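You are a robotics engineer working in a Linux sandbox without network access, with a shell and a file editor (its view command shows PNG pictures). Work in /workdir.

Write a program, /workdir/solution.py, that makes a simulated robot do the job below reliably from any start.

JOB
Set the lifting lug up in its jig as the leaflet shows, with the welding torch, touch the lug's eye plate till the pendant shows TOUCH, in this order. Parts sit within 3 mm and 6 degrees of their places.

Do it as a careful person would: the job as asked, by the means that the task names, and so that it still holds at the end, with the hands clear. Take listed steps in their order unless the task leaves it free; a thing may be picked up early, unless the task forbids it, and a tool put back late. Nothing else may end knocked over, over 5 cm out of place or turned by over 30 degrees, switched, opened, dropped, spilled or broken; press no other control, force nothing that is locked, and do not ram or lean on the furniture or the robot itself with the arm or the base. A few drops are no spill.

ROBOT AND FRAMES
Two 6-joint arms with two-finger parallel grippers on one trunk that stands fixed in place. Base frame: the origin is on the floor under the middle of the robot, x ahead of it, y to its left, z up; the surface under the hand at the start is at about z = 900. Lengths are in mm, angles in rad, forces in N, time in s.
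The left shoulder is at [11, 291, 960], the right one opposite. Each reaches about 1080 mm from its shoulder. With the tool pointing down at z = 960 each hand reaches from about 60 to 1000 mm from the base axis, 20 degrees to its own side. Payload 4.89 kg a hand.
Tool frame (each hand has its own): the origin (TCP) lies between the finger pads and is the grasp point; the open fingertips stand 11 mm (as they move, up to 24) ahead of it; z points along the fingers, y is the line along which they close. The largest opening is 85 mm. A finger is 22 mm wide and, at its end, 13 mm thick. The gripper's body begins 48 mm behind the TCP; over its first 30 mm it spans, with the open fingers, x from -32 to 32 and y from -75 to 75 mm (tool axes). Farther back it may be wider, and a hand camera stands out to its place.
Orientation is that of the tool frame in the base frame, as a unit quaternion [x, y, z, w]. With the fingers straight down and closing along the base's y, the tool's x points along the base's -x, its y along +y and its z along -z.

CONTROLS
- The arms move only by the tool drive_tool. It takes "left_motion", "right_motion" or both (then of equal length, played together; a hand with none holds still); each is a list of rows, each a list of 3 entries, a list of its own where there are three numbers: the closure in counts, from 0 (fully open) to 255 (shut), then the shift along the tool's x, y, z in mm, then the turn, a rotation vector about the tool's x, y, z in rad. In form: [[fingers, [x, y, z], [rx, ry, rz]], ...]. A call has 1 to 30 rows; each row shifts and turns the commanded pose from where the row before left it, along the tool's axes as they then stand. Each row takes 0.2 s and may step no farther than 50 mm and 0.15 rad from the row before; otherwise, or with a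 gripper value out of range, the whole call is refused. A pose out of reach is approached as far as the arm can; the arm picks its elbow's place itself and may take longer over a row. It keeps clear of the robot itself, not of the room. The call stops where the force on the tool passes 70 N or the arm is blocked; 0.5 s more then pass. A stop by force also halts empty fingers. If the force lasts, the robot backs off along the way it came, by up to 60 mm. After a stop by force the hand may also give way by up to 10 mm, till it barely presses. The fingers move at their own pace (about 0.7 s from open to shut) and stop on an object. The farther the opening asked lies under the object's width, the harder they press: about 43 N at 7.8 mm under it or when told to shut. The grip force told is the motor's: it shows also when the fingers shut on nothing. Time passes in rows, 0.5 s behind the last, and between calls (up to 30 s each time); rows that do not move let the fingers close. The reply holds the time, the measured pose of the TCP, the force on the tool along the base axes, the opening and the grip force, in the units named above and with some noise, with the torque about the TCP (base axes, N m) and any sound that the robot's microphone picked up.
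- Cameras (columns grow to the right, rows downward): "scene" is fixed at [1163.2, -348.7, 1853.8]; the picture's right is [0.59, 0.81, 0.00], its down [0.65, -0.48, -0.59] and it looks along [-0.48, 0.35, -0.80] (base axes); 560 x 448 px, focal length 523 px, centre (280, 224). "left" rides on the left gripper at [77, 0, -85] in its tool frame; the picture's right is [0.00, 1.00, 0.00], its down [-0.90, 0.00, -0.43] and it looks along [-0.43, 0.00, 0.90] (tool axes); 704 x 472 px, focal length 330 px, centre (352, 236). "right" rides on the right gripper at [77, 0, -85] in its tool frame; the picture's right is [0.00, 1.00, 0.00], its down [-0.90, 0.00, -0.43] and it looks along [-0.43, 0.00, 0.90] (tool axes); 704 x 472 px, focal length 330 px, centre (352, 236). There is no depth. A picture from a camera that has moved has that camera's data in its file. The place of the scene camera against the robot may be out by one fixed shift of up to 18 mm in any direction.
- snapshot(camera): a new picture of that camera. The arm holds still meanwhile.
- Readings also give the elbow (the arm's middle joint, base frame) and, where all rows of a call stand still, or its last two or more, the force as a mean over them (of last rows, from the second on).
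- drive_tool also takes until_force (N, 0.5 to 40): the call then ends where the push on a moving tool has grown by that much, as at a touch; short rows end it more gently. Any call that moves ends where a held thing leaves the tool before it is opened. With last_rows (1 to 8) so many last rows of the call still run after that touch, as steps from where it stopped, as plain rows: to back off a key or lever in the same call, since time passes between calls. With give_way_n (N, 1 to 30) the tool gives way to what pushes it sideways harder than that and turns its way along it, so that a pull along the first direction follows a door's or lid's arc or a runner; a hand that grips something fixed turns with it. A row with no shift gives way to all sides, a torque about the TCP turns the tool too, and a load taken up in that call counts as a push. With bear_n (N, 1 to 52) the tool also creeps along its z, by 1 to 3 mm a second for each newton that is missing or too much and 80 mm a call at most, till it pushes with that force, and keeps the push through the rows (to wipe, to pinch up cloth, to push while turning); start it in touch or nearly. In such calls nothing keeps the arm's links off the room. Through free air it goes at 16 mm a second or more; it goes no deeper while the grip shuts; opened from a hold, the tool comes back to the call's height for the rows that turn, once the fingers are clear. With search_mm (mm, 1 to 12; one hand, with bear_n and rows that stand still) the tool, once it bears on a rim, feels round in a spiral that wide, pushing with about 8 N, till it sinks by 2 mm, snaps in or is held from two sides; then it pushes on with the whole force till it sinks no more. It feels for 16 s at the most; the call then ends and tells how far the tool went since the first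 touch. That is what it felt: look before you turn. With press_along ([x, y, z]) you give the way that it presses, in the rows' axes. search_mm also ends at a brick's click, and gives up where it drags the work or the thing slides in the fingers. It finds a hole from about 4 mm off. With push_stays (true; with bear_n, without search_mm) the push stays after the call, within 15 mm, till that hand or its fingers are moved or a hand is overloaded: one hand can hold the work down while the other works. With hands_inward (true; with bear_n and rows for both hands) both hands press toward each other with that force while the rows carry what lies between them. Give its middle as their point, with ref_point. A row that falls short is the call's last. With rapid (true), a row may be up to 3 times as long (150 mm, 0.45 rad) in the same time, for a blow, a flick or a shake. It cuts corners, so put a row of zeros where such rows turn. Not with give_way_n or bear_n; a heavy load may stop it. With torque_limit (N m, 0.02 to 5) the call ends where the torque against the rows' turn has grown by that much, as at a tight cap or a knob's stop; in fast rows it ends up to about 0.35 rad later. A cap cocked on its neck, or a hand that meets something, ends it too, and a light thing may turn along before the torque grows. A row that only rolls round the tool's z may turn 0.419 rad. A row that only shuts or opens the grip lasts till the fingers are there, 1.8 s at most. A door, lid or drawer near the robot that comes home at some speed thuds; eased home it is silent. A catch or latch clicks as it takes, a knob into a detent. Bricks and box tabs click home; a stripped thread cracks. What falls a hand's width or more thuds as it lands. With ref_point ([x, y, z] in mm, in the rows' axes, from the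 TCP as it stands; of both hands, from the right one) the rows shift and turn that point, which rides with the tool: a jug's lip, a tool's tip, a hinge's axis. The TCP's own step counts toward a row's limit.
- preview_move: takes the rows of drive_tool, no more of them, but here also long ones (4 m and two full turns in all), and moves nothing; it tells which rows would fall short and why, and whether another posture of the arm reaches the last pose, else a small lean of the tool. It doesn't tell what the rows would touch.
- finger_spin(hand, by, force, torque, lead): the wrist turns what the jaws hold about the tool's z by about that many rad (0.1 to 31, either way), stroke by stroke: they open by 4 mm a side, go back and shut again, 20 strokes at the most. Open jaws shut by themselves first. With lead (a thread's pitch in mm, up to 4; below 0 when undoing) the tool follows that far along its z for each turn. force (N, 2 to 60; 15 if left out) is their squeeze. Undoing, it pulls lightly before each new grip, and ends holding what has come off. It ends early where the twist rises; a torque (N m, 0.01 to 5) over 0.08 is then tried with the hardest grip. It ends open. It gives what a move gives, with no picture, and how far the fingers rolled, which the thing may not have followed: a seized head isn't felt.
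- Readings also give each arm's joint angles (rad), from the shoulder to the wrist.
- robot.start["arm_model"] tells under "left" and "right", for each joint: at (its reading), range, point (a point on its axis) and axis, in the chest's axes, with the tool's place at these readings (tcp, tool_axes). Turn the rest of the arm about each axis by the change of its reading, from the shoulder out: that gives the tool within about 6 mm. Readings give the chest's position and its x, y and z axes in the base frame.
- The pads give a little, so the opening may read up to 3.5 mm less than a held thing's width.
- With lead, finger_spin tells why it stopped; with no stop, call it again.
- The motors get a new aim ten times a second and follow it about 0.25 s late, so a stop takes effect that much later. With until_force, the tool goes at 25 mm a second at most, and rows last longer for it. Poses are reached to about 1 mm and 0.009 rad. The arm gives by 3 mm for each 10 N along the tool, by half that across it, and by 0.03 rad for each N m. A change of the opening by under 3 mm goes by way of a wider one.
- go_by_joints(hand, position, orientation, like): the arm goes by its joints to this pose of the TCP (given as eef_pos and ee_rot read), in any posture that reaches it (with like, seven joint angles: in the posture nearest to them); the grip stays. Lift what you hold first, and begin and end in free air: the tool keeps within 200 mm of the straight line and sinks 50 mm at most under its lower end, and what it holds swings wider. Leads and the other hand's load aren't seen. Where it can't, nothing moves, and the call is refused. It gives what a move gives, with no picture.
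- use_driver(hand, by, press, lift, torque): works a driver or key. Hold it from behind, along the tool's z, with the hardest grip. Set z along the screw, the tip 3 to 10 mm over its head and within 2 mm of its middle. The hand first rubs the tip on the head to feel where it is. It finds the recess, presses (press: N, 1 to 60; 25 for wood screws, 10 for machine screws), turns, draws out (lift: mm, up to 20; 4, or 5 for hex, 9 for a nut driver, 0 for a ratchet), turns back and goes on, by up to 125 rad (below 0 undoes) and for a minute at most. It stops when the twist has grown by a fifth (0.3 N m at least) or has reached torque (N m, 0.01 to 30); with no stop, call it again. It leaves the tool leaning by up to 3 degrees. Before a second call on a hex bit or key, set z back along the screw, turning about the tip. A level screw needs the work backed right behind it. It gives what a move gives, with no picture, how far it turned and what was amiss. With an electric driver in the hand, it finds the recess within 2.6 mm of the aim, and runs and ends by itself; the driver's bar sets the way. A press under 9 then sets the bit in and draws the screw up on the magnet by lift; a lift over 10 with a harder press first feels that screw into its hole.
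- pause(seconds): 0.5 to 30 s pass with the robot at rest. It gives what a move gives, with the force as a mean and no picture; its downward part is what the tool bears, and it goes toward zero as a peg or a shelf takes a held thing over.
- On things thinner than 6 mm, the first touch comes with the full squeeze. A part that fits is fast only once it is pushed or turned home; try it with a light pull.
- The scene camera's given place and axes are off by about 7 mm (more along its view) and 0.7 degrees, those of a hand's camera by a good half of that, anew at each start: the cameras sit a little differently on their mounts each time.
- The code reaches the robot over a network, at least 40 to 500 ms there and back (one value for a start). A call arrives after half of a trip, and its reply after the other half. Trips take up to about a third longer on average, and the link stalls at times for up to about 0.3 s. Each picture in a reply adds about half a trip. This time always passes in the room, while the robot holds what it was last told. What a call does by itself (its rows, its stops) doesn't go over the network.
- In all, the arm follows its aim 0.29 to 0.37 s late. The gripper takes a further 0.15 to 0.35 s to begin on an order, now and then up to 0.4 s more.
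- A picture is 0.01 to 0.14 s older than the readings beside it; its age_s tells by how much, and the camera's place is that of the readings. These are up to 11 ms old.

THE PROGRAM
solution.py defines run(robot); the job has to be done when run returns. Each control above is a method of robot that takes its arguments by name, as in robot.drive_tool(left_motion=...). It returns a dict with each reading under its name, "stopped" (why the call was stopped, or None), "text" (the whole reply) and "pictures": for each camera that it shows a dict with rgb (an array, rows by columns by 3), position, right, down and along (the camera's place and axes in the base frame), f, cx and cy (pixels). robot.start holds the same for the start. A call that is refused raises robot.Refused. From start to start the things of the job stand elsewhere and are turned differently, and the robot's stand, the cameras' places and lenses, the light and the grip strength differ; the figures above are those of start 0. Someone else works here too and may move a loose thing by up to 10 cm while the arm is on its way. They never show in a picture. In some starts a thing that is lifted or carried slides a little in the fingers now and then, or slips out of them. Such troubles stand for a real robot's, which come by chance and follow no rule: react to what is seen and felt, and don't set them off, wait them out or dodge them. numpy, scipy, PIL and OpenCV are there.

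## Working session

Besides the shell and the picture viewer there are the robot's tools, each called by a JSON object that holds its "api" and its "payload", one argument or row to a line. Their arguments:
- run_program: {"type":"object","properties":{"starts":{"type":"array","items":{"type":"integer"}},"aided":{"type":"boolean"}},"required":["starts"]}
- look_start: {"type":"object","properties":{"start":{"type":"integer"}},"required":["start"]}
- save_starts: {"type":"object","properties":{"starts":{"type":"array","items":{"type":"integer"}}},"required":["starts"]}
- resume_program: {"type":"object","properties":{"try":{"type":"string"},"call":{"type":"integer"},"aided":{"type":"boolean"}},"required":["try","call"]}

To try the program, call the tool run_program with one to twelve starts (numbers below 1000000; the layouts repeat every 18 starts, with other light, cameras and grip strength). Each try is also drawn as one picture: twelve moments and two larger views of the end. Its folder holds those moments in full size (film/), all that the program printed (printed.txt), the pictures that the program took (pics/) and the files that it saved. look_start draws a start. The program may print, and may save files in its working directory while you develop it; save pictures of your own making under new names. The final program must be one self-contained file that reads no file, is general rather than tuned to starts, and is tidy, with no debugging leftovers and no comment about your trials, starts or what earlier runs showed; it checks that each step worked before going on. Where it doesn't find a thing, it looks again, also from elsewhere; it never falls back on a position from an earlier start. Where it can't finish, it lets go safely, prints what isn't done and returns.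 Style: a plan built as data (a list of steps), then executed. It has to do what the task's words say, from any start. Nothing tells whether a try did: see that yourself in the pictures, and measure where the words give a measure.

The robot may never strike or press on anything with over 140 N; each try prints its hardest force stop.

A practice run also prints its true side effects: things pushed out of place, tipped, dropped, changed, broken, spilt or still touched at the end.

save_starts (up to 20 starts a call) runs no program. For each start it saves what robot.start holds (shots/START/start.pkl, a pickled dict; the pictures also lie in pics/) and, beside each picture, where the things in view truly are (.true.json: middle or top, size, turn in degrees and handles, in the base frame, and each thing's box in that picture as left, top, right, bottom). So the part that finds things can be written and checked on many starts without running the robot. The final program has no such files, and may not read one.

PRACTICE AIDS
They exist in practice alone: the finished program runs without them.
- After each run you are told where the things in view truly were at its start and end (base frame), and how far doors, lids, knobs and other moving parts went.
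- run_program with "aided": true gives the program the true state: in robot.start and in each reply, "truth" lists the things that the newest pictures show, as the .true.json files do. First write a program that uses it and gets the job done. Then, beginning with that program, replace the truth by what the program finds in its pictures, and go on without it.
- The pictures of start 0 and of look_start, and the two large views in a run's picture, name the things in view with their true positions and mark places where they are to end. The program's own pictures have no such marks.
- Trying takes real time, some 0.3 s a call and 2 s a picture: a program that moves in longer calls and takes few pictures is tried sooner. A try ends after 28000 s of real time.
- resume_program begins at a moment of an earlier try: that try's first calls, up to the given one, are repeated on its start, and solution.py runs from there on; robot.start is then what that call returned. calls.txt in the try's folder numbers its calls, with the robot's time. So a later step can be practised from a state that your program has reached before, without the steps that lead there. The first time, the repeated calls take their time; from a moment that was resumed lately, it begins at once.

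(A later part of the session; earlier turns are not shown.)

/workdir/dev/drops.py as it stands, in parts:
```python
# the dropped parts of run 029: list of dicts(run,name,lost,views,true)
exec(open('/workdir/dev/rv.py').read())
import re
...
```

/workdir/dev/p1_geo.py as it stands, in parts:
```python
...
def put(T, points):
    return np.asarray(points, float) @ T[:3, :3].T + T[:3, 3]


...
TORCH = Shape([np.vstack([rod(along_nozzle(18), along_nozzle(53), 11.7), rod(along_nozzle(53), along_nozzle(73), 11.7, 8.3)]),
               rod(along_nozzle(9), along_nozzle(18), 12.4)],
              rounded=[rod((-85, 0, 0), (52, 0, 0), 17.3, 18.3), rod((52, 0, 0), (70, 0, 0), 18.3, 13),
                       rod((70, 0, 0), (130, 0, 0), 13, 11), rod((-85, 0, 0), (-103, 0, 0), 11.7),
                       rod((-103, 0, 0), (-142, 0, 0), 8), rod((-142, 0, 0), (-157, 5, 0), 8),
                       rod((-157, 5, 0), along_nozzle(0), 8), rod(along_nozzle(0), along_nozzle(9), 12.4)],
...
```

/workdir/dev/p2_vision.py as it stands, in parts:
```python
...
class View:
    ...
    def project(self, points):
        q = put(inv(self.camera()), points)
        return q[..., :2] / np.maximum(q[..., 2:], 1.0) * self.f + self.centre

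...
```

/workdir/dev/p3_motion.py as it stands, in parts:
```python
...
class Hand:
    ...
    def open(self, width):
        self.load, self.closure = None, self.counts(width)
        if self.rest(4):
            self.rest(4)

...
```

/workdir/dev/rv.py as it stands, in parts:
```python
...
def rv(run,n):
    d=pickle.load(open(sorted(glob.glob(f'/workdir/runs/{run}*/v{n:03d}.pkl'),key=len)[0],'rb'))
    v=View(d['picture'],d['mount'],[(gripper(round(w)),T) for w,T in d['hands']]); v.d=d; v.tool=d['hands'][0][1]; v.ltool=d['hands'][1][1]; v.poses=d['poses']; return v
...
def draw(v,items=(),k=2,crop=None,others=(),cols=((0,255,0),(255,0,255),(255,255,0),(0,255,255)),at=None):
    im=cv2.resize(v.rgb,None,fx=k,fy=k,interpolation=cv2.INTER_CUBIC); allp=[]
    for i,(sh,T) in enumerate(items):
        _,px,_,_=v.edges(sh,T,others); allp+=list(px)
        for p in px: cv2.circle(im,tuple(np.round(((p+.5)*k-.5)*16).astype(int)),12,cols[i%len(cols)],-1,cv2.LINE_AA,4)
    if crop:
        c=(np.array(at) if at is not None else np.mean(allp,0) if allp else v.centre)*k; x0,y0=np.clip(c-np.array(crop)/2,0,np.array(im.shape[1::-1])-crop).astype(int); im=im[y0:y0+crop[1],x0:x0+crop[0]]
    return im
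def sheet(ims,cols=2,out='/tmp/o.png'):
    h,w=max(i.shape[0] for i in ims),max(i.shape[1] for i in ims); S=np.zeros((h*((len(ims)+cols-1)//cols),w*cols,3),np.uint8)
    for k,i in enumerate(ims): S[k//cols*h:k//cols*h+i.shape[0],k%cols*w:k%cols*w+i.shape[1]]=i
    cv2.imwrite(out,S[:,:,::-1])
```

```bash
cd /workdir; cat dev/p4_cell.py
```

```text
# ---------------------------------------------------------------- the parts and how they are held

# A grasp: the tool's pose in the part's frame, the part's width there, the opening, and a cost.
Grasp = namedtuple("Grasp", "pose width opening cost")
Load = namedtuple("Load", "shape pose width name")
# A part: the grasps for setting it in; its poses on the lug (whose frame is the pad's, with y toward the post),
# how far it may be off there, how deep it goes in and how wide of its seat it comes down; its places on the
# board and the depth of their slots; the attitudes in which it may lie about, those in which it lies flat,
# the lines on which it can be pinched then (a point, the way of closing and the width), and the rolls that
# leave it looking the same.
Part = namedtuple("Part", "shape grasps seats slack depth berth rests slot fallen flat lines rolls", defaults=[(0,)])


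def grasp(tips, yaw, width, opening, cost, lean=0.0, roll=0.0):
    """The grasp that has the closed fingertips at this point."""
    return Grasp(back(pointing(tips, yaw, lean, roll), finger_reach(width)), width, opening, cost)


@lru_cache(None)
def pinches(name):
    """The grasps from all round a part's lines, the firmest first."""
    part, found = PARTS[name], []
    for (point, way, width), angle, flip, aside, past in itertools.product(
            part.lines, range(0, 360, 10), (0, 180), (-10, 0, 10), (1.4, 4.5, 9)):
        tips = pose(*point) @ way @ pose(pitch=angle) @ pose(aside, 0, past, flip)
        x, y, z = put(inv(tips), part.shape.skin).T
        on_pads, in_palm = (abs(x) < 11) & (z < 0), (abs(x) < 22) & (z < -38)
        if not in_palm.any() and abs(y[on_pads]).max(initial=0) < width / 2 + 1:
            cost = (9 - past) / 8 + abs(aside) / 20 + norm(point - part.shape.middle) / 30
            found += [Grasp(back(tips, finger_reach(width)), width, min(width + more, 85), cost + dearer)
                      for more, dearer in ((12, 0), (5, 0.8))]
    return sorted(found, key=lambda g: g.cost)


PAD_OPENING = 66
PAD_GRASPS = [grasp((end * x, aside, 4 - depth), 90 - 90 * end * side, 56, PAD_OPENING,
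                    (37 - x) / 60 + (6.5 - depth) / 3 + abs(roll) / 8 + abs(aside) / 8 + (side < 0) * 0.8, roll=roll)
              for end, x, side, depth, roll, aside in itertools.product(
                  (1, -1), (37, 28, 15), (1, -1), (6.5, 5, 3.5), (0, 6, -6), (0, 2.5, -2.5))]
PIN_GRASPS = [Grasp(back(pointing((x, 0, 0), yaw, lean), finger_reach(28) - 8), 28, 40,
                    (x + 13) / 30 + abs(lean) / 40 + yaw / 300)
              for x, yaw, lean in itertools.product((-13, -5), (0, 180), range(-40, 41, 10))]
PIN_ROLLS = (0, 20, -20, 30, -30, 40, -40)
UPRIGHT = (3, 0.5, 0.5, 2, 1, 1)
ON_A_FACE = (0, 90), (0, -90)
ALONG_X, ALONG_Y, ALONG_Z, ACROSS_SLOPE = pose(yaw=90), pose(), pose(roll=90), pose(pitch=-36) @ pose(yaw=90)
OUTER_GUSSET = Part(
    GUSSET, [grasp((9.5, 0, 7), yaw, 5, 20, yaw / 360) for yaw in (0, 180)],
    seats=[pose(0, -15, 4, -90)], slack=UPRIGHT, depth=7.6, berth=4,
    rests=[pose(x, 48, 18, yaw) for yaw in (90, -90) for x in (-38, -98)], slot=11.6,
    fallen=lying(GUSSET, 15, *ON_A_FACE, *((pitch, 0) for pitch in (0, 54, -54, 90, -90, 126, 180))),
    flat=lying(GUSSET, 30, *ON_A_FACE),
    lines=[((0, 0, 10), ALONG_Y, 5), ((-6, 0, 21), ALONG_Y, 5), ((0, 0, 9.5), ALONG_X, 23), ((0, 0, 4), ALONG_X, 23),
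           ((-3.7, 0, 11.2), ALONG_Z, 37.6), ((0, 0, 6), ACROSS_SLOPE, 25.7)])
PARTS = {
    "pad": Part(
        PAD, PAD_GRASPS,
        seats=[pose(), pose(yaw=180)], slack=(0.5, 0.5, 1, 0.5, 0.5, 0.5), depth=15, berth=0,
        rests=[], slot=0,
        fallen=lying(PAD, 7, (0, 0), (0, 30), (20, 0), (0, 90)), flat=lying(PAD, 30, (0, 0), (0, 180)),
        lines=[((x, 0, 0), ALONG_Y, 56) for x in (0, 25, -25, 42, -42)] + [((0, y, 0), ALONG_Z, 8) for y in (15, -15)],
        rolls=(0, 180)),
    "eye plate": Part(
        EYE, [grasp((0, 0, 44), yaw, 6, 25, 0) for yaw in (0, 180)],
        seats=[pose(z=4), pose(z=4, yaw=180)], slack=UPRIGHT, depth=7.6, berth=0,
        rests=[pose(55, 48, 17.7, yaw) for yaw in (0, 180)], slot=16,
        fallen=lying(EYE, 8, (0, 90), (0, 70), (0, 110), (0, 0), (95, 0), (29, 0)), flat=lying(EYE, 30, *ON_A_FACE),
        lines=[((x, 0, z), ALONG_Y, 6) for x, z in ((0, 30), (12, 38), (-12, 38), (0, 10))]
        + [((0, 0, z), ALONG_X, width) for z, width in ((35, 47), (50, 44.3), (12, 50.6))]
        + [((0, 0, 31.2), ALONG_Z, 77.6)]),
    "inner gusset": OUTER_GUSSET._replace(seats=[pose(0, 15, 4, 90)]),
    "outer gusset": OUTER_GUSSET,
    "pin": Part(
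        PIN, PIN_GRASPS,
        seats=[pose(0, -3, 52, 90)], slack=(5, 1, 1, 0, 0.3, 1), depth=78, berth=0,
        rests=[pose(64.5, -52, 30, 90)], slot=0,
        fallen=lying(PIN, 6, (4.4, 0)) + lying(PIN, 360, (-90, 0)), flat=lying(PIN, 30, (4.4, 0)),
        lines=[((x, 0, 0), ALONG_Y, width) for x, width in ((-11, 28), (20, 16), (50, 16))],
        rolls=range(0, 360, 3)),
}
SHAPES = {name: thing.shape for name, thing in (KINDS | PARTS).items()}
FURNITURE = ("leaflet", "pendant", "steel angle")
LUG_ON_JIG = pose(0, -10, 20)
SEATED = (2.5, 5)
IN_FINGERS = np.array([1, 0, 1, 0, 1, 0])
# Overviews of the bench: the point looked at, the tool's yaw and the camera's tilt.
OUTLOOKS = [((500, -120), 0, 0), ((800, -50), 20, 28), ((500, 230), 90, 30), ((600, -330), -40, 10),
            ((620, 60), 45, 24), ((420, -150), -90, 15), ((860, 120), 40, 40)]


# ---------------------------------------------------------------- the work cell

class Cell:
    """The robot, and what it knows of the things on the bench."""

    def __init__(self, robot):
        self.robot, self.readings = robot, dict(robot.start)
        self.right, self.left = Hand(self, "right"), Hand(self, "left")
        self.grid = None
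        self.poses, self.seated, self.reached = {}, [], set()
        self.doubted, self.missed = {}, []
        self.lost_at = self.torch_home = self.handover = None

    def call(self, control, **arguments):
        reply = getattr(self.robot, control)(**arguments)
        self.readings.update(reply)
        return reply

    @property
    def level(self):
        return BENCH if self.grid is None else self.grid[2, 3]

    @property
    def lug(self):
        return self.poses["pad"] if self.seated else self.poses["jig"] @ LUG_ON_JIG

    @property
    def achieved(self):
        in_hand = {"torch"} if self.left.load and not self.right.load or "touch" in self.reached else set()
        return {*self.seated, *self.reached} - {"torch"} | in_hand

    def on_board(self, name):
        return name in self.poses and all(abs((inv(self.poses["board"]) @ self.poses[name])[:2, 3]) < (130, 85))

    def off_seat(self, name):
        """How far a part is from its seat, as a distance and an angle."""
        seats = [self.lug @ seat for seat in PARTS[name].seats]
        poses = [self.poses[name] @ pose(roll=roll) for roll in PARTS[name].rolls] if name in self.poses else []
        return min((apart(T, S) for T in poses for S in seats), key=sum, default=(np.inf, np.inf))

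    def free_rests(self, name):
        others = [self.poses[n] for n in PARTS if n != name and n in self.poses]
        rests = [self.poses["board"] @ rest for rest in PARTS[name].rests]
        return [rest for rest in rests if all(apart(rest, T)[0] > 25 for T in others)]

    def things(self, *but):
        return [(SHAPES[n], T) for n, T in self.poses.items() if n not in but] + [(TABLE, pose(z=self.level))]

    def room(self, T, width, *but):
        """The right arm's room at this pose; it keeps a wider berth round the furniture."""
        furniture = [(SHAPES[n], self.poses[n]) for n in FURNITURE if n in self.poses]
        return min(self.right.gap(T, self.things(*but, *FURNITURE), width, enough=3),
                   self.right.gap(T, furniture, width, enough=9) - 6) if self.right.reaches(T) else -99

    def update(self, name, T):
        """Notes where a thing is; what stands on it goes along."""
        if name in self.poses:
            riders = {"jig": self.seated, "board": [n for n in PARTS if self.on_board(n)]}
            for rider in set(riders.get(name, [])) & set(self.poses):
                self.poses[rider] = T @ inv(self.poses[name]) @ self.poses[rider]
        self.poses[name] = T

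    def overview(self, point, yaw, tilt):
        self.right.travel(watching((*point, self.level), 490, yaw, tilt))
        return self.right.look()

    def inspect(self, shape, T, but=(), distance=215, count=2):
        """Close pictures of a thing from different sides."""
        hand, points = self.right, put(T, shape.skin[::len(shape.skin) // 60 + 1])
        options, views = [], []
        for yaw, tilt, farther in itertools.product(range(-180, 180, 30), (18, 35, 50), (0, 70)):
            W = watching(put(T, shape.middle), distance + farther, yaw, tilt)
            if hand.reaches(W) and hand.leeway(W) > 20:
                eye = (W @ LENS)[:3, 3]
                hidden = np.any([s.hides(put(inv(P), points), put(inv(P), eye)) for s, P in self.things(*but)], 0)
                turn = abs(hand.posture(W)[2] - hand.posture(hand.pose)[2])
                options.append((hidden.mean() + tilt / 150 + farther / 300 + turn / 900, unit(eye - points.mean(0)), W))
        while options and len(views) < count:
            _, side, W = min(options, key=lambda o: o[0])
            if hand.route(W):
                hand.travel(W)
                views.append(hand.look())
                options = [o for o in options if o[1] @ side < np.cos(np.radians(27))]
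            options = [o for o in options if o[2] is not W]
        if not views:
            raise Failed("there is no place to look from")
        return views

    def guesses(self, name):
        """Where a thing may be: where it was, then wherever the overviews show something like it."""
        kind, outlooks = KINDS[name], OUTLOOKS
        if name in self.poses:
            yield self.poses[name]
            outlooks = sorted(OUTLOOKS, key=lambda o: norm(self.poses[name][:2, 3] - o[0]))
        for outlook in outlooks:
            for T, score in find(kind, [self.overview(*outlook)], self.level)[:1]:
                if score > kind.good - 0.12:
                    yield T

    def locate(self, name):
        """Measures a thing from close by; gives the pictures."""
        kind = KINDS[name]
        for guess in self.guesses(name):
            self.update(name, guess)
            own = [name, *self.seated] if name == "jig" else [name]
            views = self.inspect(NOZZLE if name == "torch" else kind.shape, guess, own, 290 if name == "board" else 215)
            if len(self.right.sightings) < 12:
                self.grid = calibrate(self.right.sightings)
            T, score = fit(kind.shape, guess, views, kind.slack, self.things(name), FAR)
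            if score > kind.good:
                self.update(name, T)
                return views
        raise Failed(f"the {name} was not found")

    def still_there(self, name, views, others=()):
        """Whether these pictures show a thing where it was; once found again at that place, it is trusted."""
        here = self.poses[name]
        T, score = fit(SHAPES[name], here, views, (2, 2, 0.3, 0.3, 0.3, 2), [*self.things(name), *others])
        if score > 0.45 and np.hypot(*apart(T, here)) < 3:
            return True
        before = self.doubted.pop(name, None)
        if before is not None and np.hypot(*apart(before, here)) < 3:
            return True
        self.doubted[name] = here
        return False

    def judge(self, name, views, margin):
        """A part's pose in or over its seat and its score; standing proud has to score better by the margin."""
        part, others = PARTS[name], self.things(name)
        seat, way_out = self.lug @ part.seats[0], np.array([-1, 0, 0]) if name == "pin" else UP
        T, score = fit(part.shape, seat, views, part.slack, others, NEAR)
        guesses = [seat @ pose(*way_out * d) for d in np.arange(3.8, min(part.depth, 30) + 1, 3.8)]
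        proud, likelier = best_fit(part.shape, guesses, views, part.slack, others, NEAR)
        return (proud, likelier) if likelier > score + margin else (T, score)

    def check_lug(self, *new):
        """Measures the jig, and notes which parts sit in it as they should."""
        views = self.locate("jig")
        expected, self.seated = [name for name in PARTS if name in (*self.seated, *new)], []
        for name in expected:
            margin, enough = (0.08, 0.5) if name in new else (0.15, 0.38)
            T, score = self.judge(name, views, margin)
            if score < enough + 0.05 or apart(T, self.lug @ PARTS[name].seats[0])[0] > 2.5:
                closer = self.inspect(SHAPES[name], self.lug @ PARTS[name].seats[0], [name], 185)
                T, score = self.judge(name, closer, margin)
            self.poses[name] = T
            if score < enough:
                self.lost_at = self.poses.pop(name)[:3, 3]
            elif np.less(self.off_seat(name), SEATED).all():
                self.seated.append(name)

    def examine(self, name, guess):
        """Looks closely for a part at or near this pose; tells whether it was found."""
        part, things = PARTS[name], self.things(name)
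        views = self.inspect(part.shape, guess, [name], count=3)
        found = [refine(part.shape, guess, views, things)]
        if found[0][1] < 0.7:
            middle = np.r_[put(guess, part.shape.middle)[:2], self.level]
            near = rummage(part.shape, part.fallen, views, things, middle, 30, 2.5, 10)
            found += near + [refine(part.shape, T, views, things) for T, _ in near[:2]]
        T, score = max(found, key=lambda f: f[1])
        if score < 0.57 or len(views) < 2:
            return False
        T = max((T @ pose(roll=roll) for roll in part.rolls), key=lambda P: P[2, 2])
        self.poses[name] = rested(part.shape, T, things, part.flat)
        return True

    def seek(self, name):
        """Looks for a part that may lie anyhow, first round where it was lost and then farther out."""
        part, things, examined = PARTS[name], self.things(name), []
        for offset in [(0, 0), *circle(220, n=6)]:
            middle = np.r_[self.lost_at[:2] + offset, self.level]
            middle[0] = max(middle[0], 360)
            with suppress(Failed):
                views = self.inspect(PATCH, pose(*middle), distance=280, count=3)
                for T, score in rummage(part.shape, part.fallen, views, things, middle, 150, 3.5, 20)[:5]:
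                    if score > 0.38 and all(apart(T, other)[0] > 30 for other in examined):
                        examined.append(T)
                        if self.examine(name, T):
                            return
        raise Failed(f"the {name} was not found")

    def locate_part(self, name):
        """Finds a part: half way in its seat, in its place on the board, where it was left, or anywhere about."""
        part = PARTS[name]
        if name in self.poses and np.less(self.off_seat(name), (35, 5)).all():
            return
        if part.rests and (name not in self.poses or self.on_board(name)):
            views = self.locate("board")
            guesses = [rest @ pose(along) for rest in self.free_rests(name) for along in (0, -5, 5)]
            T, score = best_fit(part.shape, guesses, views, part.slack, self.things(*PARTS), NEAR)
            if score > 0.58:
                self.poses[name] = T
                return
        if name in self.poses:
            if self.examine(name, self.poses[name]):
                return
            self.lost_at = self.poses.pop(name)[:3, 3]
        self.seek(name)
```

```bash
cd /workdir; cat dev/p5_steps.py
```

```text
# ---------------------------------------------------------------- steps: setting up the lug

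HOVER = 85
FINGERTIPS = box((-11, 11), (-1, 1), (1,))
PARKED = pointing((330, 560, 1350), 0)
# Gaps between the pin's head and the eye plate: with its tip clear of the plate, and held by the post.
PIN_CLEAR, PIN_HELD = 83, 21


def survey(cell):
    """Calibrates the right camera and finds what stands on the bench."""
    for hand in (cell.left, cell.right):
        hand.go(shifted(hand.pose, UP * max(0, 1330 - hand.pose[2, 3])))
    cell.left.go(PARKED)
    views = []
    for outlook in OUTLOOKS:
        views.append(cell.overview(*outlook))
        if len(views) < 3:
            continue
        cell.grid = calibrate(cell.right.sightings)
        for view, (name, kind) in itertools.product(views if len(views) == 3 else views[-1:], KINDS.items()):
            if name not in cell.poses:
                found = find(kind, [view, *(v for v in views if v is not view)], cell.level)
                cell.poses.update({name: T for T, score in found[:1] if score > kind.good})
        missing = [name for name in KINDS if name not in cell.poses and name != "steel angle"]
        if not missing:
            break
    if set(missing) - {"pad"}:
        raise Failed("not found: " + ", ".join(missing))
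    cell.lost_at = cell.poses["board"][:3, 3]
    for name, nth in (("eye plate", 0), ("inner gusset", 0), ("outer gusset", 1), ("pin", 0)):
        cell.poses[name] = cell.poses["board"] @ PARTS[name].rests[nth]
    cell.check_lug()


def room_to_take(cell, name, g, lies):
    """The room for a grasp on a part that lies so; less where such a grasp has failed before."""
    T, room = lies @ g.pose, 3
    if slant(T) > STEEPEST or put(T, FINGERTIPS * [1, g.width / 2, finger_reach(g.width)])[:, 2].min() < cell.level - 1:
        return -99
    way = [(T, g.width), *((back(T, d), g.opening) for d in (0, 30, 60)), (shifted(T, 30 * UP), g.width)]
    for P, width in way:
        if room > -1:
            room = min(room, cell.room(P, width, name))
    return min(room, 2) - 0.7 * sum(np.hypot(*apart(T, P)) < 12 for P in cell.missed)


def choose_grasp(cell, name):
    """The grasp that leaves the most room both where the part lies and where it goes, or None."""
    part, best = PARTS[name], (-4, None)
    for g in sorted(part.grasps, key=lambda g: g.cost):
        if 2 - g.cost <= best[0]:
            break
        room = room_to_take(cell, name, g, cell.poses[name])
        if room > -1 and room - g.cost > best[0]:
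            merit = min(room, choose_seat(cell, name, g.pose, g.width)[0]) - g.cost
            best = max(best, (merit, g), key=lambda b: b[0])
    return best[1]


def choose_seat(cell, name, tool, width):
    """The way round in which a part goes in best with the tool so placed on it, and the room for that."""
    seats = [cell.lug @ seat for seat in PARTS[name].seats]
    return max(((min(cell.room(shifted(S @ tool, UP * d), width + 8, name) for d in (0, 25)), S) for S in seats),
               key=lambda s: s[0])


def choose_slot(cell, name, tool, width):
    """The free slot of the board that takes the part deepest with the tool so placed on it, and how far
    the part then stands proud; or None."""
    for proud, rest in itertools.product(np.arange(0, PARTS[name].slot - 3, 2), cell.free_rests(name)):
        T = shifted(rest @ tool, UP * proud)
        way = (T, shifted(T, 25 * UP), shifted(T, 50 * UP), back(T, 40))
        if all(cell.room(P, width + 8, name) > 0 for P in way):
            return rest, proud
    return None


def choose_pinch(cell, name, lies, for_slot):
    """The best way to pinch a part that lies so, if asked such that it can go into a slot; or None."""
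    best = (-9, None)
    for g in pinches(name):
        merit = -g.cost - slant(lies @ g.pose) / 60
        if merit + 1.5 <= best[0] or for_slot and slant(g.pose) > STEEPEST:
            continue
        room = min(1.5, room_to_take(cell, name, g, lies))
        if room > -0.5 and merit + room > best[0]:
            slot = choose_slot(cell, name, g.pose, g.width) if for_slot else (None, 0)
            if slot:
                best = max(best, (merit + room - slot[1] / 8, g), key=lambda b: b[0])
    return best[1]


def choose_spot(cell, name, tool, width):
    """The part's pose just over a free spot of the bench, from which it comes to lie flat and handy."""
    part, board = PARTS[name], cell.poses["board"][:3, 3]
    spots = board + prism(list(itertools.product(range(60, 241, 20), range(-100, 201, 20))), 2, 0)
    free = np.min([shape.distance(put(inv(T), spots + 5 * UP)) for shape, T in cell.things(name)[:-1]], axis=0)
    spot, options = spots[free.argmax()], []
    for flat in (shifted(attitude, spot) for attitude in part.flat):
        T = righted(flat @ tool, 40) @ inv(tool)
        T = shifted(T, UP * (cell.level + 1 - put(T, part.shape.skin)[:, 2].min()))
        for rise in (0, 3, 6, 12):
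            if apart(T, flat)[1] < 65 and cell.room(shifted(T @ tool, rise * UP), width + 20, name) > 0:
                options.append((apart(T, flat)[1] + 3 * rise + apart(T @ tool, cell.right.pose)[1] / 50, T, flat))
                break
    for _, T, flat in sorted(options, key=lambda o: o[0]):
        if not part.slot or choose_pinch(cell, name, flat, True):
            return T
    raise Failed(f"there is no place to lay the {name} down")


def pick(cell, name, g):
    """Shuts on a thing that has been located, unless it was moved meanwhile."""
    hand, T = cell.right, cell.poses[name] @ g.pose
    centred = pointing(g.pose[:3, 3] * [1, 0, 1], heading(-g.pose[:3, 0])) if g.opening == PAD_OPENING else g.pose
    cell.missed.append(T)
    hand.closure = hand.counts(g.opening)
    hand.travel(back(T, 60))
    if not cell.still_there(name, [hand.look()]):
        raise Failed(f"the {name} is no longer where it was")
    hand.settle(back(T, 32), 1.2)
    if hand.move(back(T, 3), step=5, until_force=5):
        hand.go(back(hand.pose, 60))
        raise Failed(f"something is in the way at the {name}")
    hand.settle(T)
    error = untwist(inv(hand.pose) @ T) * IN_FINGERS
    hand.grip(Load(SHAPES[name], twist(error) @ inv(centred), g.width, name))
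    cell.missed.clear()
    del cell.poses[name]


def lift(hand):
    hand.go(shifted(hand.pose, 20 * UP), step=5)
    hand.go(shifted(hand.pose, 40 * UP), step=20)


def measure_hold(hand, view):
    """Finds how the held part sits in the fingers: it may have slid down, or swung if it is held by its edges."""
    shape, held = hand.load.shape, hand.held
    slack = {PAD: (3, 2, 3, 5, 6, 1), PIN: (3, 0.5, 3, 0, 5, 0.5)}.get(shape, (0.7, 0.5, 3, 0.5, 2, 0.5))
    guesses = [shifted(held, -slide * UP) for slide in range(3, 22, 3)]
    if pinched := shape in (EYE, GUSSET) and hand.width > 15:
        slack = (1, 0.7, 1, 1.5, 1, 1)
        guesses += hunt(shape, held, [view], hand.pose @ pose(z=20), (1.5, 0.5, 1.5, 1, 12, 1))
    T, score = fit(shape, held, [view], slack, reaches=FAR if shape in (PAD, PIN) else NEAR)
    moved, likelier = best_fit(shape, guesses, [view], slack, reaches=NEAR)
    if likelier > max(score + 0.03, 0.6):
        hand.note_hold(moved)
    elif score > 0.6 and (pinched or shape in (PAD, PIN) or (held - T)[2, 3] > 3):
        hand.note_hold(T)


def bring(cell, place):
    """Carries the held part to the tool pose that place() gives, and checks the hold and the jig from there."""
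    hand = cell.right
    for _ in range(3):
        hand.travel(place())
        view = hand.look()
        measure_hold(hand, view)
        if cell.still_there("jig", [view], [(hand.load.shape, hand.held)]):
            return
        cell.check_lug()
    raise Failed("the jig does not stay where it is")


def feel_in(hand, seat, depth, proud=0):
    """Lowers the held part from just over its seat, feeling round for the opening; tells whether it went in."""
    height, down = lambda: (hand.held - seat)[2, 3], -UP @ hand.pose[:3, :3]
    hand.drive([np.r_[down, 0, 0, 0]] * int(height() - proud + 3), until_force=4)
    for radius in (3, 6, 0):
        if height() < proud + 1.5:
            return True
        engaged = height() > depth - 2 and hand.hemmed_in(seat[:3, 1])
        if engaged or height() < depth - 2:
            hand.press(-UP, 8)
        if engaged or height() < min(5 + proud, depth - 4):
            return True
        if radius:
            hand.rest(bear_n=8, search_mm=radius, press_along=down.tolist())
    return False


def insert(cell, seat, part):
    """Lowers the held part into its seat, with the hand close beside what stands there; tells whether it went home."""
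    hand, depth = cell.right, part.depth
    above = lambda height, aside=0: hand.holding(seat @ pose(aside, 0, height))
    hand.settle(above(HOVER, part.berth), 2.0)
    if not hand.move(above(depth + 17, part.berth), step=5, until_force=4):
        for aside in (0, -1.2, 1.2, -0.6) if part.berth else (0,):
            hand.settle(above(depth + 16, aside), 0.8)
            if not hand.move(above(depth + 3, aside), step=3, until_force=4):
                hand.settle(above(depth + 3), 0.7)
                break
    return abs(inv(seat) @ hand.held)[0, 3] < 2.5 and feel_in(hand, seat, depth)


def release(cell, name, opening):
    hand = cell.right
    cell.poses[name] = hand.held
    hand.open(opening)
    hand.go(back(hand.pose, 40), step=8)
    hand.go(shifted(hand.pose, UP * 40))
    hand.closure = 0


def stand_in_slot(cell, name):
    """Lowers the held part into a slot of the board; tells whether it went in."""
    hand, depth = cell.right, PARTS[name].slot
    choose = lambda: choose_slot(cell, name, inv(hand.load.pose), hand.width)
    if slot := choose():
        hand.travel(hand.holding(slot[0] @ pose(z=50)))
        measure_hold(hand, hand.look())
    if not (slot and (slot := choose())):
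        return False
    rest, proud = slot
    above = lambda height: hand.holding(rest @ pose(z=height))
    hand.travel(above(50))
    if not hand.move(above(depth + 6), step=4, until_force=3):
        hand.settle(above(depth + 4), 0.6)
    if feel_in(hand, rest, depth, proud):
        return True
    hand.go(above(50), step=10)
    return False


def set_down(cell, name):
    """Stands the held part in a slot of the board, or else lays it on a free spot of the bench."""
    hand = cell.right
    if stand_in_slot(cell, name):
        release(cell, name, hand.width + 8)
        return
    T = hand.holding(choose_spot(cell, name, inv(hand.load.pose), hand.width))
    hand.travel(shifted(T, 50 * UP))
    hand.move(T, step=3, until_force=3)
    release(cell, name, hand.width + 20)


def ready(cell, name, choose):
    """Finds a part and gives the grasp that choose() picks for it, or None if it already sits in its place.
    A part that lies awkwardly, or did not go in as it was held, is set down anew first."""
    hand, part = cell.right, PARTS[name]
    if cell.left.load:
        put_torch_back(cell)
    for _ in range(6):
        if hand.load:
            set_down(cell, hand.load.name)
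        cell.locate_part(name)
        if np.less(cell.off_seat(name), SEATED).all():
            cell.seated.append(name)
            return None
        cell.reached &= {"survey"}
        if chosen := choose():
            return chosen
        lies = cell.poses[name]
        g = part.slot and choose_pinch(cell, name, lies, True) or choose_pinch(cell, name, lies, False)
        if not g:
            break
        pick(cell, name, g)
        lift(hand)
    raise Failed(f"the {name} lies so that it cannot be taken")


def set_part(cell, name):
    """Takes a part and stands it in its seat."""
    hand, part = cell.right, PARTS[name]
    if not (g := ready(cell, name, lambda: choose_grasp(cell, name))):
        return
    pick(cell, name, g)
    lift(hand)
    seat = lambda: choose_seat(cell, name, inv(hand.load.pose), hand.width)[1]
    for _ in range(2):
        bring(cell, lambda: hand.holding(seat() @ pose(part.berth, 0, HOVER)))
        if insert(cell, seat(), part):
            release(cell, name, hand.width + 10)
            cell.check_lug(name)
            return
        hand.go(shifted(hand.pose, UP * 60), step=10)
    raise Failed(f"the {name} did not go in")


def pin_at(cell, gap, roll=0):
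    """The pin's pose with its head this far from the eye plate."""
    return cell.lug @ PARTS["pin"].seats[0] @ pose(-gap, roll=roll)


def pin_gap(cell, T):
    return -(inv(pin_at(cell, 0)) @ T)[0, 3]


def pin_stroke(cell, tool, start):
    """The smallest gap to which the pin can be pushed from this one, with the tool so placed on it."""
    gaps = np.linspace(start, 0, int(start / 2) + 2)
    return min(itertools.takewhile(lambda gap: cell.room(pin_at(cell, gap) @ tool, 36, "pin") > 0.5, gaps),
               default=np.inf)


def choose_pin_grasp(cell, start):
    """The simplest grasp and roll that bring the pin home, or else so far that the post holds it; or None."""
    begun, options = start < PIN_CLEAR, []
    for g, roll in sorted(itertools.product(PIN_GRASPS, PIN_ROLLS), key=lambda o: o[0].cost + abs(o[1]) / 40):
        tool = pose(roll=roll) @ g.pose
        lies = pin_at(cell, start, roll) if begun else cell.poses["pin"]
        if cell.right.reaches(shifted(pin_at(cell, start) @ tool, HOVER * UP)) and room_to_take(cell, "pin", g, lies) > 0:
            end = pin_stroke(cell, tool, start)
            if end == 0 and cell.right.route(back(lies @ g.pose, 60)):
                return g, roll, lies
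            if 0 < end < min(PIN_HELD, start - 1):
                options.append((g, roll, lies))
    return options[0] if options else None


def pin_approach(cell):
    """The tool pose from which the held pin comes most freely before the eye plate."""
    hand = cell.right
    start = hand.holding(pin_at(cell, PIN_CLEAR))
    spots = [hand.holding(pin_at(cell, PIN_CLEAR) @ pose(*by)) for by in ((0, 0, 45), (0, 60, 25), (0, -60, 25))]
    furniture = [(SHAPES[name], cell.poses[name]) for name in FURNITURE if name in cell.poses]
    room = lambda T: min(hand.gap(P, furniture, enough=20) for P in (T, between(T, start, 0.5), shifted(T, 50 * UP)))
    return max(filter(hand.reaches, spots), key=room, default=spots[0])


def push_pin(cell, end):
    """Pushes the held pin along the bore up to this gap, giving way to what it meets."""
    hand, along = cell.right, pin_at(cell, 0)[:3, 0]
    ahead = lambda: pin_gap(cell, hand.held) - end
    for _ in range(5):
        if ahead() > 5 and hand.move(shifted(hand.pose, along * ahead()), step=3, until_force=4) and ahead() > 5:
            hand.press(along, 5, 6)
    for _ in range(3):
        if 0.3 < ahead() < 5:
            hand.move(shifted(hand.pose, along * ahead()), step=1, until_force=4)


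def set_pin(cell):
    """Pushes the pin home, with a new grip on the way where the hand has too little room beside the jig."""
    hand, begun = cell.right, lambda: np.less(cell.off_seat("pin"), (35, 5)).all()
    start = lambda: pin_gap(cell, cell.poses["pin"]) if begun() else PIN_CLEAR
    if not (chosen := ready(cell, "pin", lambda: choose_pin_grasp(cell, start()))):
        return
    loose = not begun()
    g, roll, cell.poses["pin"] = chosen
    pick(cell, "pin", g)
    hand.note_hold(hand.held @ pose(roll=-roll))
    if loose:
        lift(hand)
        bring(cell, lambda: pin_approach(cell))
        hand.go(hand.holding(pin_at(cell, PIN_CLEAR)), step=8)
        hand.settle(hand.holding(pin_at(cell, PIN_CLEAR - 1)), 0.5)
    push_pin(cell, min(pin_stroke(cell, inv(hand.load.pose), pin_gap(cell, hand.held) - 2), PIN_HELD))
    if pin_gap(cell, hand.held) > PIN_HELD + 2:
        hand.go(shifted(hand.pose, pin_at(cell, PIN_CLEAR)[:3, 3] - hand.held[:3, 3]), step=4)
        hand.go(pin_approach(cell), step=10)
        raise Failed("the pin did not go in")
    release(cell, "pin", 38)
    cell.check_lug("pin")
```

```bash
cd /workdir; cat dev/rv.py dev/mock.py dev/ed.py dev/resume.sh dev/x_slip.py; ls runs/032_start213 | head -20; grep -n "^##" runs/032_start213/log.txt | cut -c1-150
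```

```text
# offline helpers on a run's saved views
import sys,time,pickle,glob,json
exec(''.join(open(f).read() for f in sorted(glob.glob('/workdir/dev/p[1-7]_*.py'))))
np.set_printoptions(precision=2,suppress=True,linewidth=200)
def rv(run,n):
    d=pickle.load(open(sorted(glob.glob(f'/workdir/runs/{run}*/v{n:03d}.pkl'),key=len)[0],'rb'))
    v=View(d['picture'],d['mount'],[(gripper(round(w)),T) for w,T in d['hands']]); v.d=d; v.tool=d['hands'][0][1]; v.ltool=d['hands'][1][1]; v.poses=d['poses']; return v
def dd(T): v=untwist(T); return np.r_[v[:3],np.degrees(v[3:])]
def draw(v,items=(),k=2,crop=None,others=(),cols=((0,255,0),(255,0,255),(255,255,0),(0,255,255)),at=None):
    im=cv2.resize(v.rgb,None,fx=k,fy=k,interpolation=cv2.INTER_CUBIC); allp=[]
    for i,(sh,T) in enumerate(items):
        _,px,_,_=v.edges(sh,T,others); allp+=list(px)
        for p in px: cv2.circle(im,tuple(np.round(((p+.5)*k-.5)*16).astype(int)),12,cols[i%len(cols)],-1,cv2.LINE_AA,4)
    if crop:
        c=(np.array(at) if at is not None else np.mean(allp,0) if allp else v.centre)*k; x0,y0=np.clip(c-np.array(crop)/2,0,np.array(im.shape[1::-1])-crop).astype(int); im=im[y0:y0+crop[1],x0:x0+crop[0]]
    return im
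def sheet(ims,cols=2,out='/tmp/o.png'):
    h,w=max(i.shape[0] for i in ims),max(i.shape[1] for i in ims); S=np.zeros((h*((len(ims)+cols-1)//cols),w*cols,3),np.uint8)
    for k,i in enumerate(ims): S[k//cols*h:k//cols*h+i.shape[0],k%cols*w:k%cols*w+i.shape[1]]=i
    cv2.imwrite(out,S[:,:,::-1])
import sys,time,pickle,glob,json
exec(''.join(open(f).read() for f in sorted(glob.glob('/workdir/dev/p[1-7]_*.py'))))
np.set_printoptions(precision=1,suppress=True,linewidth=200)
OFF={0:(0,0),1:(150,100),2:(150,0),3:(100,100),4:(50,50),5:(150,50),6:(100,150),7:(50,0),8:(100,100),9:(100,100),12:(100,100),17:(100,100),10:(0,0),16:(0,0),11:(50,100),13:(0,150),14:(150,100),15:(0,100)}
def setpose(h,T,w=None):
    r=h.cell.readings; r[h.side+'_eef_pos']=T[:3,3]; r[h.side+'_ee_rot']=Rotation.from_matrix(T[:3,:3]).as_quat()
    if w is not None: r[h.side+'_width']=w
def mock(s):
    class R: start=pickle.load(open(f'/workdir/shots/{s}/start.pkl','rb'))
    c=Cell(R); seen={}
    for f in glob.glob(f'/workdir/shots/{s}/pics/*.true.json'):
        for t in json.load(open(f))['things']: seen[t['name']]=t
    ox,oy=OFF[s]; P=lambda n:pose(*seen[n]['centre'][:2],900,seen[n]['yaw'])
    c.poses={'jig':P('lug jig'),'board':P('parts board') if 'parts board' in seen else pose(435+ox,-250+oy,900,-90),'leaflet':pose(435+ox,355+oy,900,-90),'pendant':pose(621+ox,-375+oy,900,-88),
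      'steel angle':pose(632+ox,145+oy,900,-90),'torch':pose(850+ox,129+oy,917,73)}
    t=seen['slotted pad']; c.poses['pad']=pose(*t['centre'],t['yaw'])
    setpose(c.left,pointing((330,560,1350),0)); setpose(c.right,pointing((450,-150,1250),0))
    return c
def restored(run,call=None,view=None):
    """a cell from a saved state (the last one by default), hands as in a saved view"""
    D=glob.glob(f'/workdir/runs/{run}')[0]; f=sorted(glob.glob(D+'/state*.pkl'))[-1] if call is None else D+f'/state{call:03d}.pkl'
    s=pickle.load(open(f,'rb')); c=mock(0); s.pop('n')
    for h,(m,cl,ld) in zip((c.right,c.left),s.pop('hands')): h.mount[:]=m; h.closure=cl; h.load=ld and Load(globals()[ld[0]],*ld[1:])
    c.__dict__.update(s)
    d=pickle.load(open(sorted(glob.glob(D+'/v*.pkl'))[-1] if view is None else D+f'/v{view:03d}.pkl','rb'))
    for h,(w,T) in zip((c.right,c.left),d['hands']): setpose(h,T,w)
    return c
def sub(p,*pairs):
    p='/workdir/dev/'+p; s=open(p).read()
    for a,b in pairs:
        assert s.count(a)==1,(p,a,s.count(a))
        s=s.replace(a,b)
    open(p,'w').write(s)
def cut(p,start,end,new):
    """replaces from the text start up to (not including) the text end; end None = to the file's end"""
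    p='/workdir/dev/'+p; s=open(p).read(); assert s.count(start)==1,(start,s.count(start))
    i=s.index(start); j=len(s) if end is None else s.index(end,i+len(start))
    open(p,'w').write(s[:i]+new+s[j:])
#!/bin/bash
# resume.sh RUN CALL [extra.py]: builds a debug solution that starts from the state saved at that call
cd /workdir; f=$(ls runs/$1*/state$(printf %03d $2).pkl)
python3 -c "print('RESUME =', repr(open('$f','rb').read()))" > /tmp/res.py; [ -n "$3" ] && cat $3 >> /tmp/res.py
dev/build.sh /tmp/res.py
# dev hook: opens the fingers once, somewhere on the carry of one part (starts 1000..1999)
import os, re
_m = re.search(r'start(\d+)', os.getcwd()); _start = int(_m.group(1)) if _m else -1
_rng = np.random.default_rng(_start + 5)
_todo = {0: ['eye plate', 'inner gusset'], 1: ['inner gusset', 'pin'], 2: ['eye plate', 'outer gusset'], 3: ['pad', 'outer gusset']}[_start % 4] if 1000 <= _start < 2000 else []
_bring = bring
def bring(cell, place):
    hand = cell.right
    if hand.load.name in _todo:
        _todo.remove(hand.load.name)
        poses = [hand.pose]
        for P in hand.route(place()): poses += hand.line(poses[-1], P, 30, 7.5)[1:]
        steps = [untwist(inv(a) @ b) for a, b in zip(poses, poses[1:])]
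        k = max(1, int(_rng.uniform(0.05, 1) * len(steps)))
        hand.drive(steps[:k] + [np.zeros(6)])
        LOG('STAGED DROP', hand.load.name, hand.held[:3, 3])
        cell.lost_at = put(hand.held, hand.load.shape.middle); hand.open(hand.width + 12)
        raise Dropped('staged drop')
    _bring(cell, place)
if _todo: PLAN[:] = PLAN[:max(i for i, s in enumerate(PLAN) if s.goal in _todo) + 1]
calls.txt
film
film.png
log.txt
pics
printed.txt
solution.py
state000.pkl
state013.pkl
state048.pkl
state078.pkl
state109.pkl
state138.pkl
state188.pkl
state205.pkl
state237.pkl
state274.pkl
state313.pkl
state350.pkl
state387.pkl
1:## survey call None t0.0 cpu1
18:## pad call 13 t53.5 cpu47
43:## eye plate call 48 t141.0 cpu63
69:## inner gusset call 78 t216.6 cpu75
95:## outer gusset call 109 t283.9 cpu85
120:## pin call 138 t350.2 cpu97
171:## pin call 188 t471.4 cpu123
189:## torch call 205 t507.5 cpu130
215:## touch call 237 t584.2 cpu148
243:## trouble (touch the eye plate till the pendant shows TOUCH): the pendant did not show TOUCH
244:## touch call 274 t680.0 cpu173
272:## trouble (touch the eye plate till the pendant shows TOUCH): the pendant did not show TOUCH
273:## touch call 313 t776.1 cpu200
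301:## trouble (touch the eye plate till the pendant shows TOUCH): the pendant did not show TOUCH
302:## touch call 350 t867.8 cpu224
330:## trouble (touch the eye plate till the pendant shows TOUCH): the pendant did not show TOUCH
331:## touch call 387 t960.2 cpu249
359:## trouble (touch the eye plate till the pendant shows TOUCH): the pendant did not show TOUCH
360:## touch call 425 t1050.0 cpu272
388:## trouble (touch the eye plate till the pendant shows TOUCH): the pendant did not show TOUCH
395:## not done: touch the eye plate till the pendant shows TOUCH; put the torch back; look the lug over and take the hands clear
```

```bash
cd /workdir; sed -n 189,272p runs/032_start213/log.txt | cut -c1-200
```

```text
## torch call 205 t507.5 cpu130
 look 47 right call 208
 look 48 right call 210
  fit PENDANT v[47, 48] 0.75 d[-0.7 -0.6 -0.8  0.   0.  -0.3] -> [ 620.9 -274.7  898.8] y-88.1 t0.0
 look 49 right call 212
 look 50 right call 214
  fit TORCH v[49, 50] 0.88 d[ 0.1 -0.1 -0.1  0.4 -0.2  0.1] -> [850.4 229.2 916.5] y72.9 t0.8
 look 51 left call 216
  calibrate: 1 mount [ 0.7  1.7 13.   0.3  0.  -0.1] level 899.6
 look 52 right call 218
  fit TORCH v[52] 0.81 d[-0.4  0.6  0.1 -0.   0.3  0.1] -> [849.7 229.  916.6] y73.0 t0.8
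 c222 t549.9 r [786.7  70.8 930.7] y-142.7 t29.7 F[-0.6  0.4  0. ] w40.4 {'until_force': 5}  
  shut: w18.3 F[0.  1.  3.2]
 look 53 left call 228
 look 54 right call 229
  best TORCH v[53, 54] 0.76 d[  1.6  -1.2 -10.5 -16.7   3.7   0.9] -> [ 600.   148.4 1046. ] y32.0 t35.2
  measure_torch: right tip [ 368.3   89.  1108.9] hold [-116.4   85.7   93.1    7.6   27.2  -39.3] F[10.7  2.6 -8.9] M[ 0.  -1.2 -1.1]
 look 55 left call 231
  best TORCH v[53, 54, 55] 0.67 d[-0.1 -0.6 -1.  -0.6  0.5 -0.1] -> [ 600.2  147.4 1045.4] y31.6 t36.0
  measure_torch: right tip [ 368.3   89.  1108.7] hold [-116.3   84.9   93.9    8.4   27.4  -39.3] F[10.3  3.  -8.7] M[ 0.3 -1.  -1.1]
 c232 t576.9 l [ 616.1  160.6 1038.8] y-156.8 t47.3 F[-0.3  0.9 -0.1] w85.4 {'until_force': 6}  
  shut: w34.0 F[ 2.5 -1.7 -0.3]
 look 56 right call 236
 look 57 left call 237
  best TORCH v[56, 57] 0.67 d[ 0.4  1.1 -6.  -2.3 -9.8 -0.3] -> [ 601.7  145.9 1037. ] y36.2 t31.4
  measure_torch: left tip [ 369.5   64.7 1062.5] hold [ 17.9  -0.5  14.6   2.6 -24.6   0.5] F[10.2  2.2 -3.5] M[ 2.3 -0.4 -0.6]
## touch call 237 t584.2 cpu148
  choose_touch: [ 28.6   0.  -20. ] tip [453.4 110.2 986.8] n [70.7 -4.  70.6] (11s)
 look 58 right call 241
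 look 59 right call 243
  best TORCH v[58, 59] 0.77 d[-0.1  0.4  5.7  5.6 -4.3  1.4] -> [ 703.3  156.4 1029.9] y30.2 t14.4
  measure_torch: left tip [ 461.   106.2 1029.7] hold [ 20.4   0.1   9.4  -2.6 -28.9  -2.2] F[ 2.4  2.6 -2.4] M[3.4 3.4 7.2]
  fit JIG v[58, 59] 0.92 d[-0.   0.1  0.1 -0.1  0.   0. ] -> [437.4 101.2 899. ] y176.7 t0.1
 look 60 right call 247
 look 61 right call 249
  best TORCH v[60, 61] 0.78 d[ 1.3 -1.2 -1.1  2.3  0.5  3.1] -> [ 707.6  154.7 1024.1] y31.3 t17.8
  measure_torch: left tip [ 467.2   98.6 1007.4] hold [ 18.6  -1.    9.8  -4.  -28.5  -5.7] F[ 2.6  1.9 -3.9] M[3.1 5.5 6.9]
  fit JIG v[60, 61] 0.92 d[ 0.1  0.   0.  -0.1  0.  -0. ] -> [437.3 101.2 898.9] y176.7 t0.1
  choose_touch: [ 31.3   1.9 -17.7] tip [453.4 110.2 986.8] n [70.7 -4.  70.6]
 look 62 right call 253
 look 63 right call 255
  best TORCH v[62, 63] 0.80 d[-0.3 -0.3  0.1  0.1  0.3  0.1] -> [ 705.2  165.4 1015.3] y31.1 t17.8
  measure_torch: left tip [464.6 110.2 999.1] hold [ 18.9  -1.3   9.9  -4.1 -28.2  -5.9] F[ 2.1  1.4 -2.8] M[2.7 4.9 5.6]
  fit JIG v[62, 63] 0.92 d[ 0.1  0.1  0.1 -0.1  0.1 -0. ] -> [437.3 101.2 898.9] y176.6 t0.1
  choose_touch: [ 31.1   2.1 -17.7] tip [453.4 110.2 986.8] n [70.7 -4.  70.6]
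 look 64 right call 257
 c261 t664.2 l [ 713.5  175.9 1002.2] y-165.5 t36.2 F[ 4.6  1.8 -4.1] w36.4 {'until_force': 3}  
 look 65 right call 263
 c264 t667.7 l [ 710.9  174.3 1001.3] y-165.7 t36.3 F[ 6.3  1.1 -4.3] w36.4 {'until_force': 3}  
 look 66 right call 266
 c267 t671.0 l [ 709.8  174.5 1000.1] y-165.6 t36.2 F[ 6.  1. -4.] w36.4 {'until_force': 3}  
 look 67 right call 269
 c270 t674.2 l [708.9 174.6 999.1] y-165.6 t36.2 F[ 6.3  0.3 -3.6] w36.4 {'until_force': 3}  
 look 68 right call 272
## trouble (touch the eye plate till the pendant shows TOUCH): the pendant did not show TOUCH
## touch call 274 t680.0 cpu173
  choose_touch: [ 28.6   0.  -20. ] tip [453.4 110.2 986.8] n [70.7 -4.  70.6]
 look 69 right call 278
 look 70 right call 280
  best TORCH v[69, 70] 0.79 d[ 0.5 -0.5 -1.4 -0.1 -0.9  1.1] -> [ 706.2  154.4 1023.9] y27.5 t20.9
  measure_torch: left tip [ 462.3  113.2 1026.9] hold [ 17.8  -1.6  10.9  -3.8 -29.2  -6.9] F[ 2.   1.7 -2.7] M[4.1 4.5 8.4]
  fit JIG v[69, 70] 0.92 d[ 0.1  0.1 -0.  -0.1 -0.  -0. ] -> [437.3 101.2 898.8] y176.6 t0.1
 look 71 right call 284
 look 72 right call 286
  best TORCH v[71, 72] 0.79 d[ 0.4  0.1  2.4  2.6  3.1 -0.6] -> [ 706.3  155.9 1027.1] y27.1 t17.8
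  measure_torch: left tip [ 462.2  117.5 1014.3] hold [ 18.6  -1.7   8.6  -6.3 -25.9  -7. ] F[ 3.5  1.9 -4.1] M[2.9 6.5 7.4]
  fit JIG v[71, 72] 0.91 d[ 0.2  0.   0.1 -0.1  0.  -0. ] -> [437.2 101.2 899. ] y176.6 t0.1
  choose_touch: [ 27.1   2.9 -17.6] tip [453.4 110.2 986.8] n [70.7 -4.  70.6]
 look 73 right call 290
 look 74 right call 292
  best TORCH v[73, 74] 0.78 d[ 0.2 -0.4 -1.4 -1.2 -1.7  2.3] -> [ 708.4  146.9 1009.2] y29.9 t18.8
  measure_torch: left tip [466.9  96.4 991.2] hold [ 17.7  -1.9   9.8  -4.6 -27.8  -9. ] F[ 2.6  1.3 -4. ] M[2.7 5.5 7.4] (9s)
  fit JIG v[73, 74] 0.90 d[ 0.1  0.   0.2 -0.1  0.   0. ] -> [437.3 101.2 899.1] y176.7 t0.1
  choose_touch: [ 29.9   2.  -18.7] tip [453.4 110.2 986.8] n [70.7 -4.  70.6]
 look 75 right call 294
 c300 t760.4 l [ 713.4  169.2 1004.6] y-170.3 t36.2 F[ 5.9  1.  -3.6] w37.9 {'until_force': 3}  
 look 76 right call 302
 c303 t763.8 l [ 712.4  168.5 1004.9] y-170.3 t36.2 F[ 7.7  1.8 -4.6] w37.9 {'until_force': 3}  
 look 77 right call 305
 c306 t767.3 l [ 709.9  167.7 1003.1] y-170.4 t36.1 F[ 8.1  1.5 -4.7] w37.9 {'until_force': 3}  
 look 78 right call 308
 c309 t770.4 l [ 709.9  168.  1002.8] y-170.4 t36.1 F[ 7.6  1.7 -4.1] w37.9 {'until_force': 3}  
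 look 79 right call 311
## trouble (touch the eye plate till the pendant shows TOUCH): the pendant did not show TOUCH
```

```bash
cd /workdir; cat > /tmp/a.py <<'E'
exec(open('/workdir/dev/rv.py').read())
ims=[]
for n in (65,68,76,79):
    v=rv('032_start213',n); p=v.project(put(v.poses['pendant'],np.array([0,0,67.])))
    ims.append(draw(v,[],2,(500,340),at=p))
for n in (62,63):
    v=rv('032_start213',n); ld=v.d['load'][1]; ims.append(draw(v,[(TORCH,v.ltool@ld[1])],1))
sheet(ims,2)
E
OMP_NUM_THREADS=1 python3 /tmp/a.py
```

```text
(no output)
```

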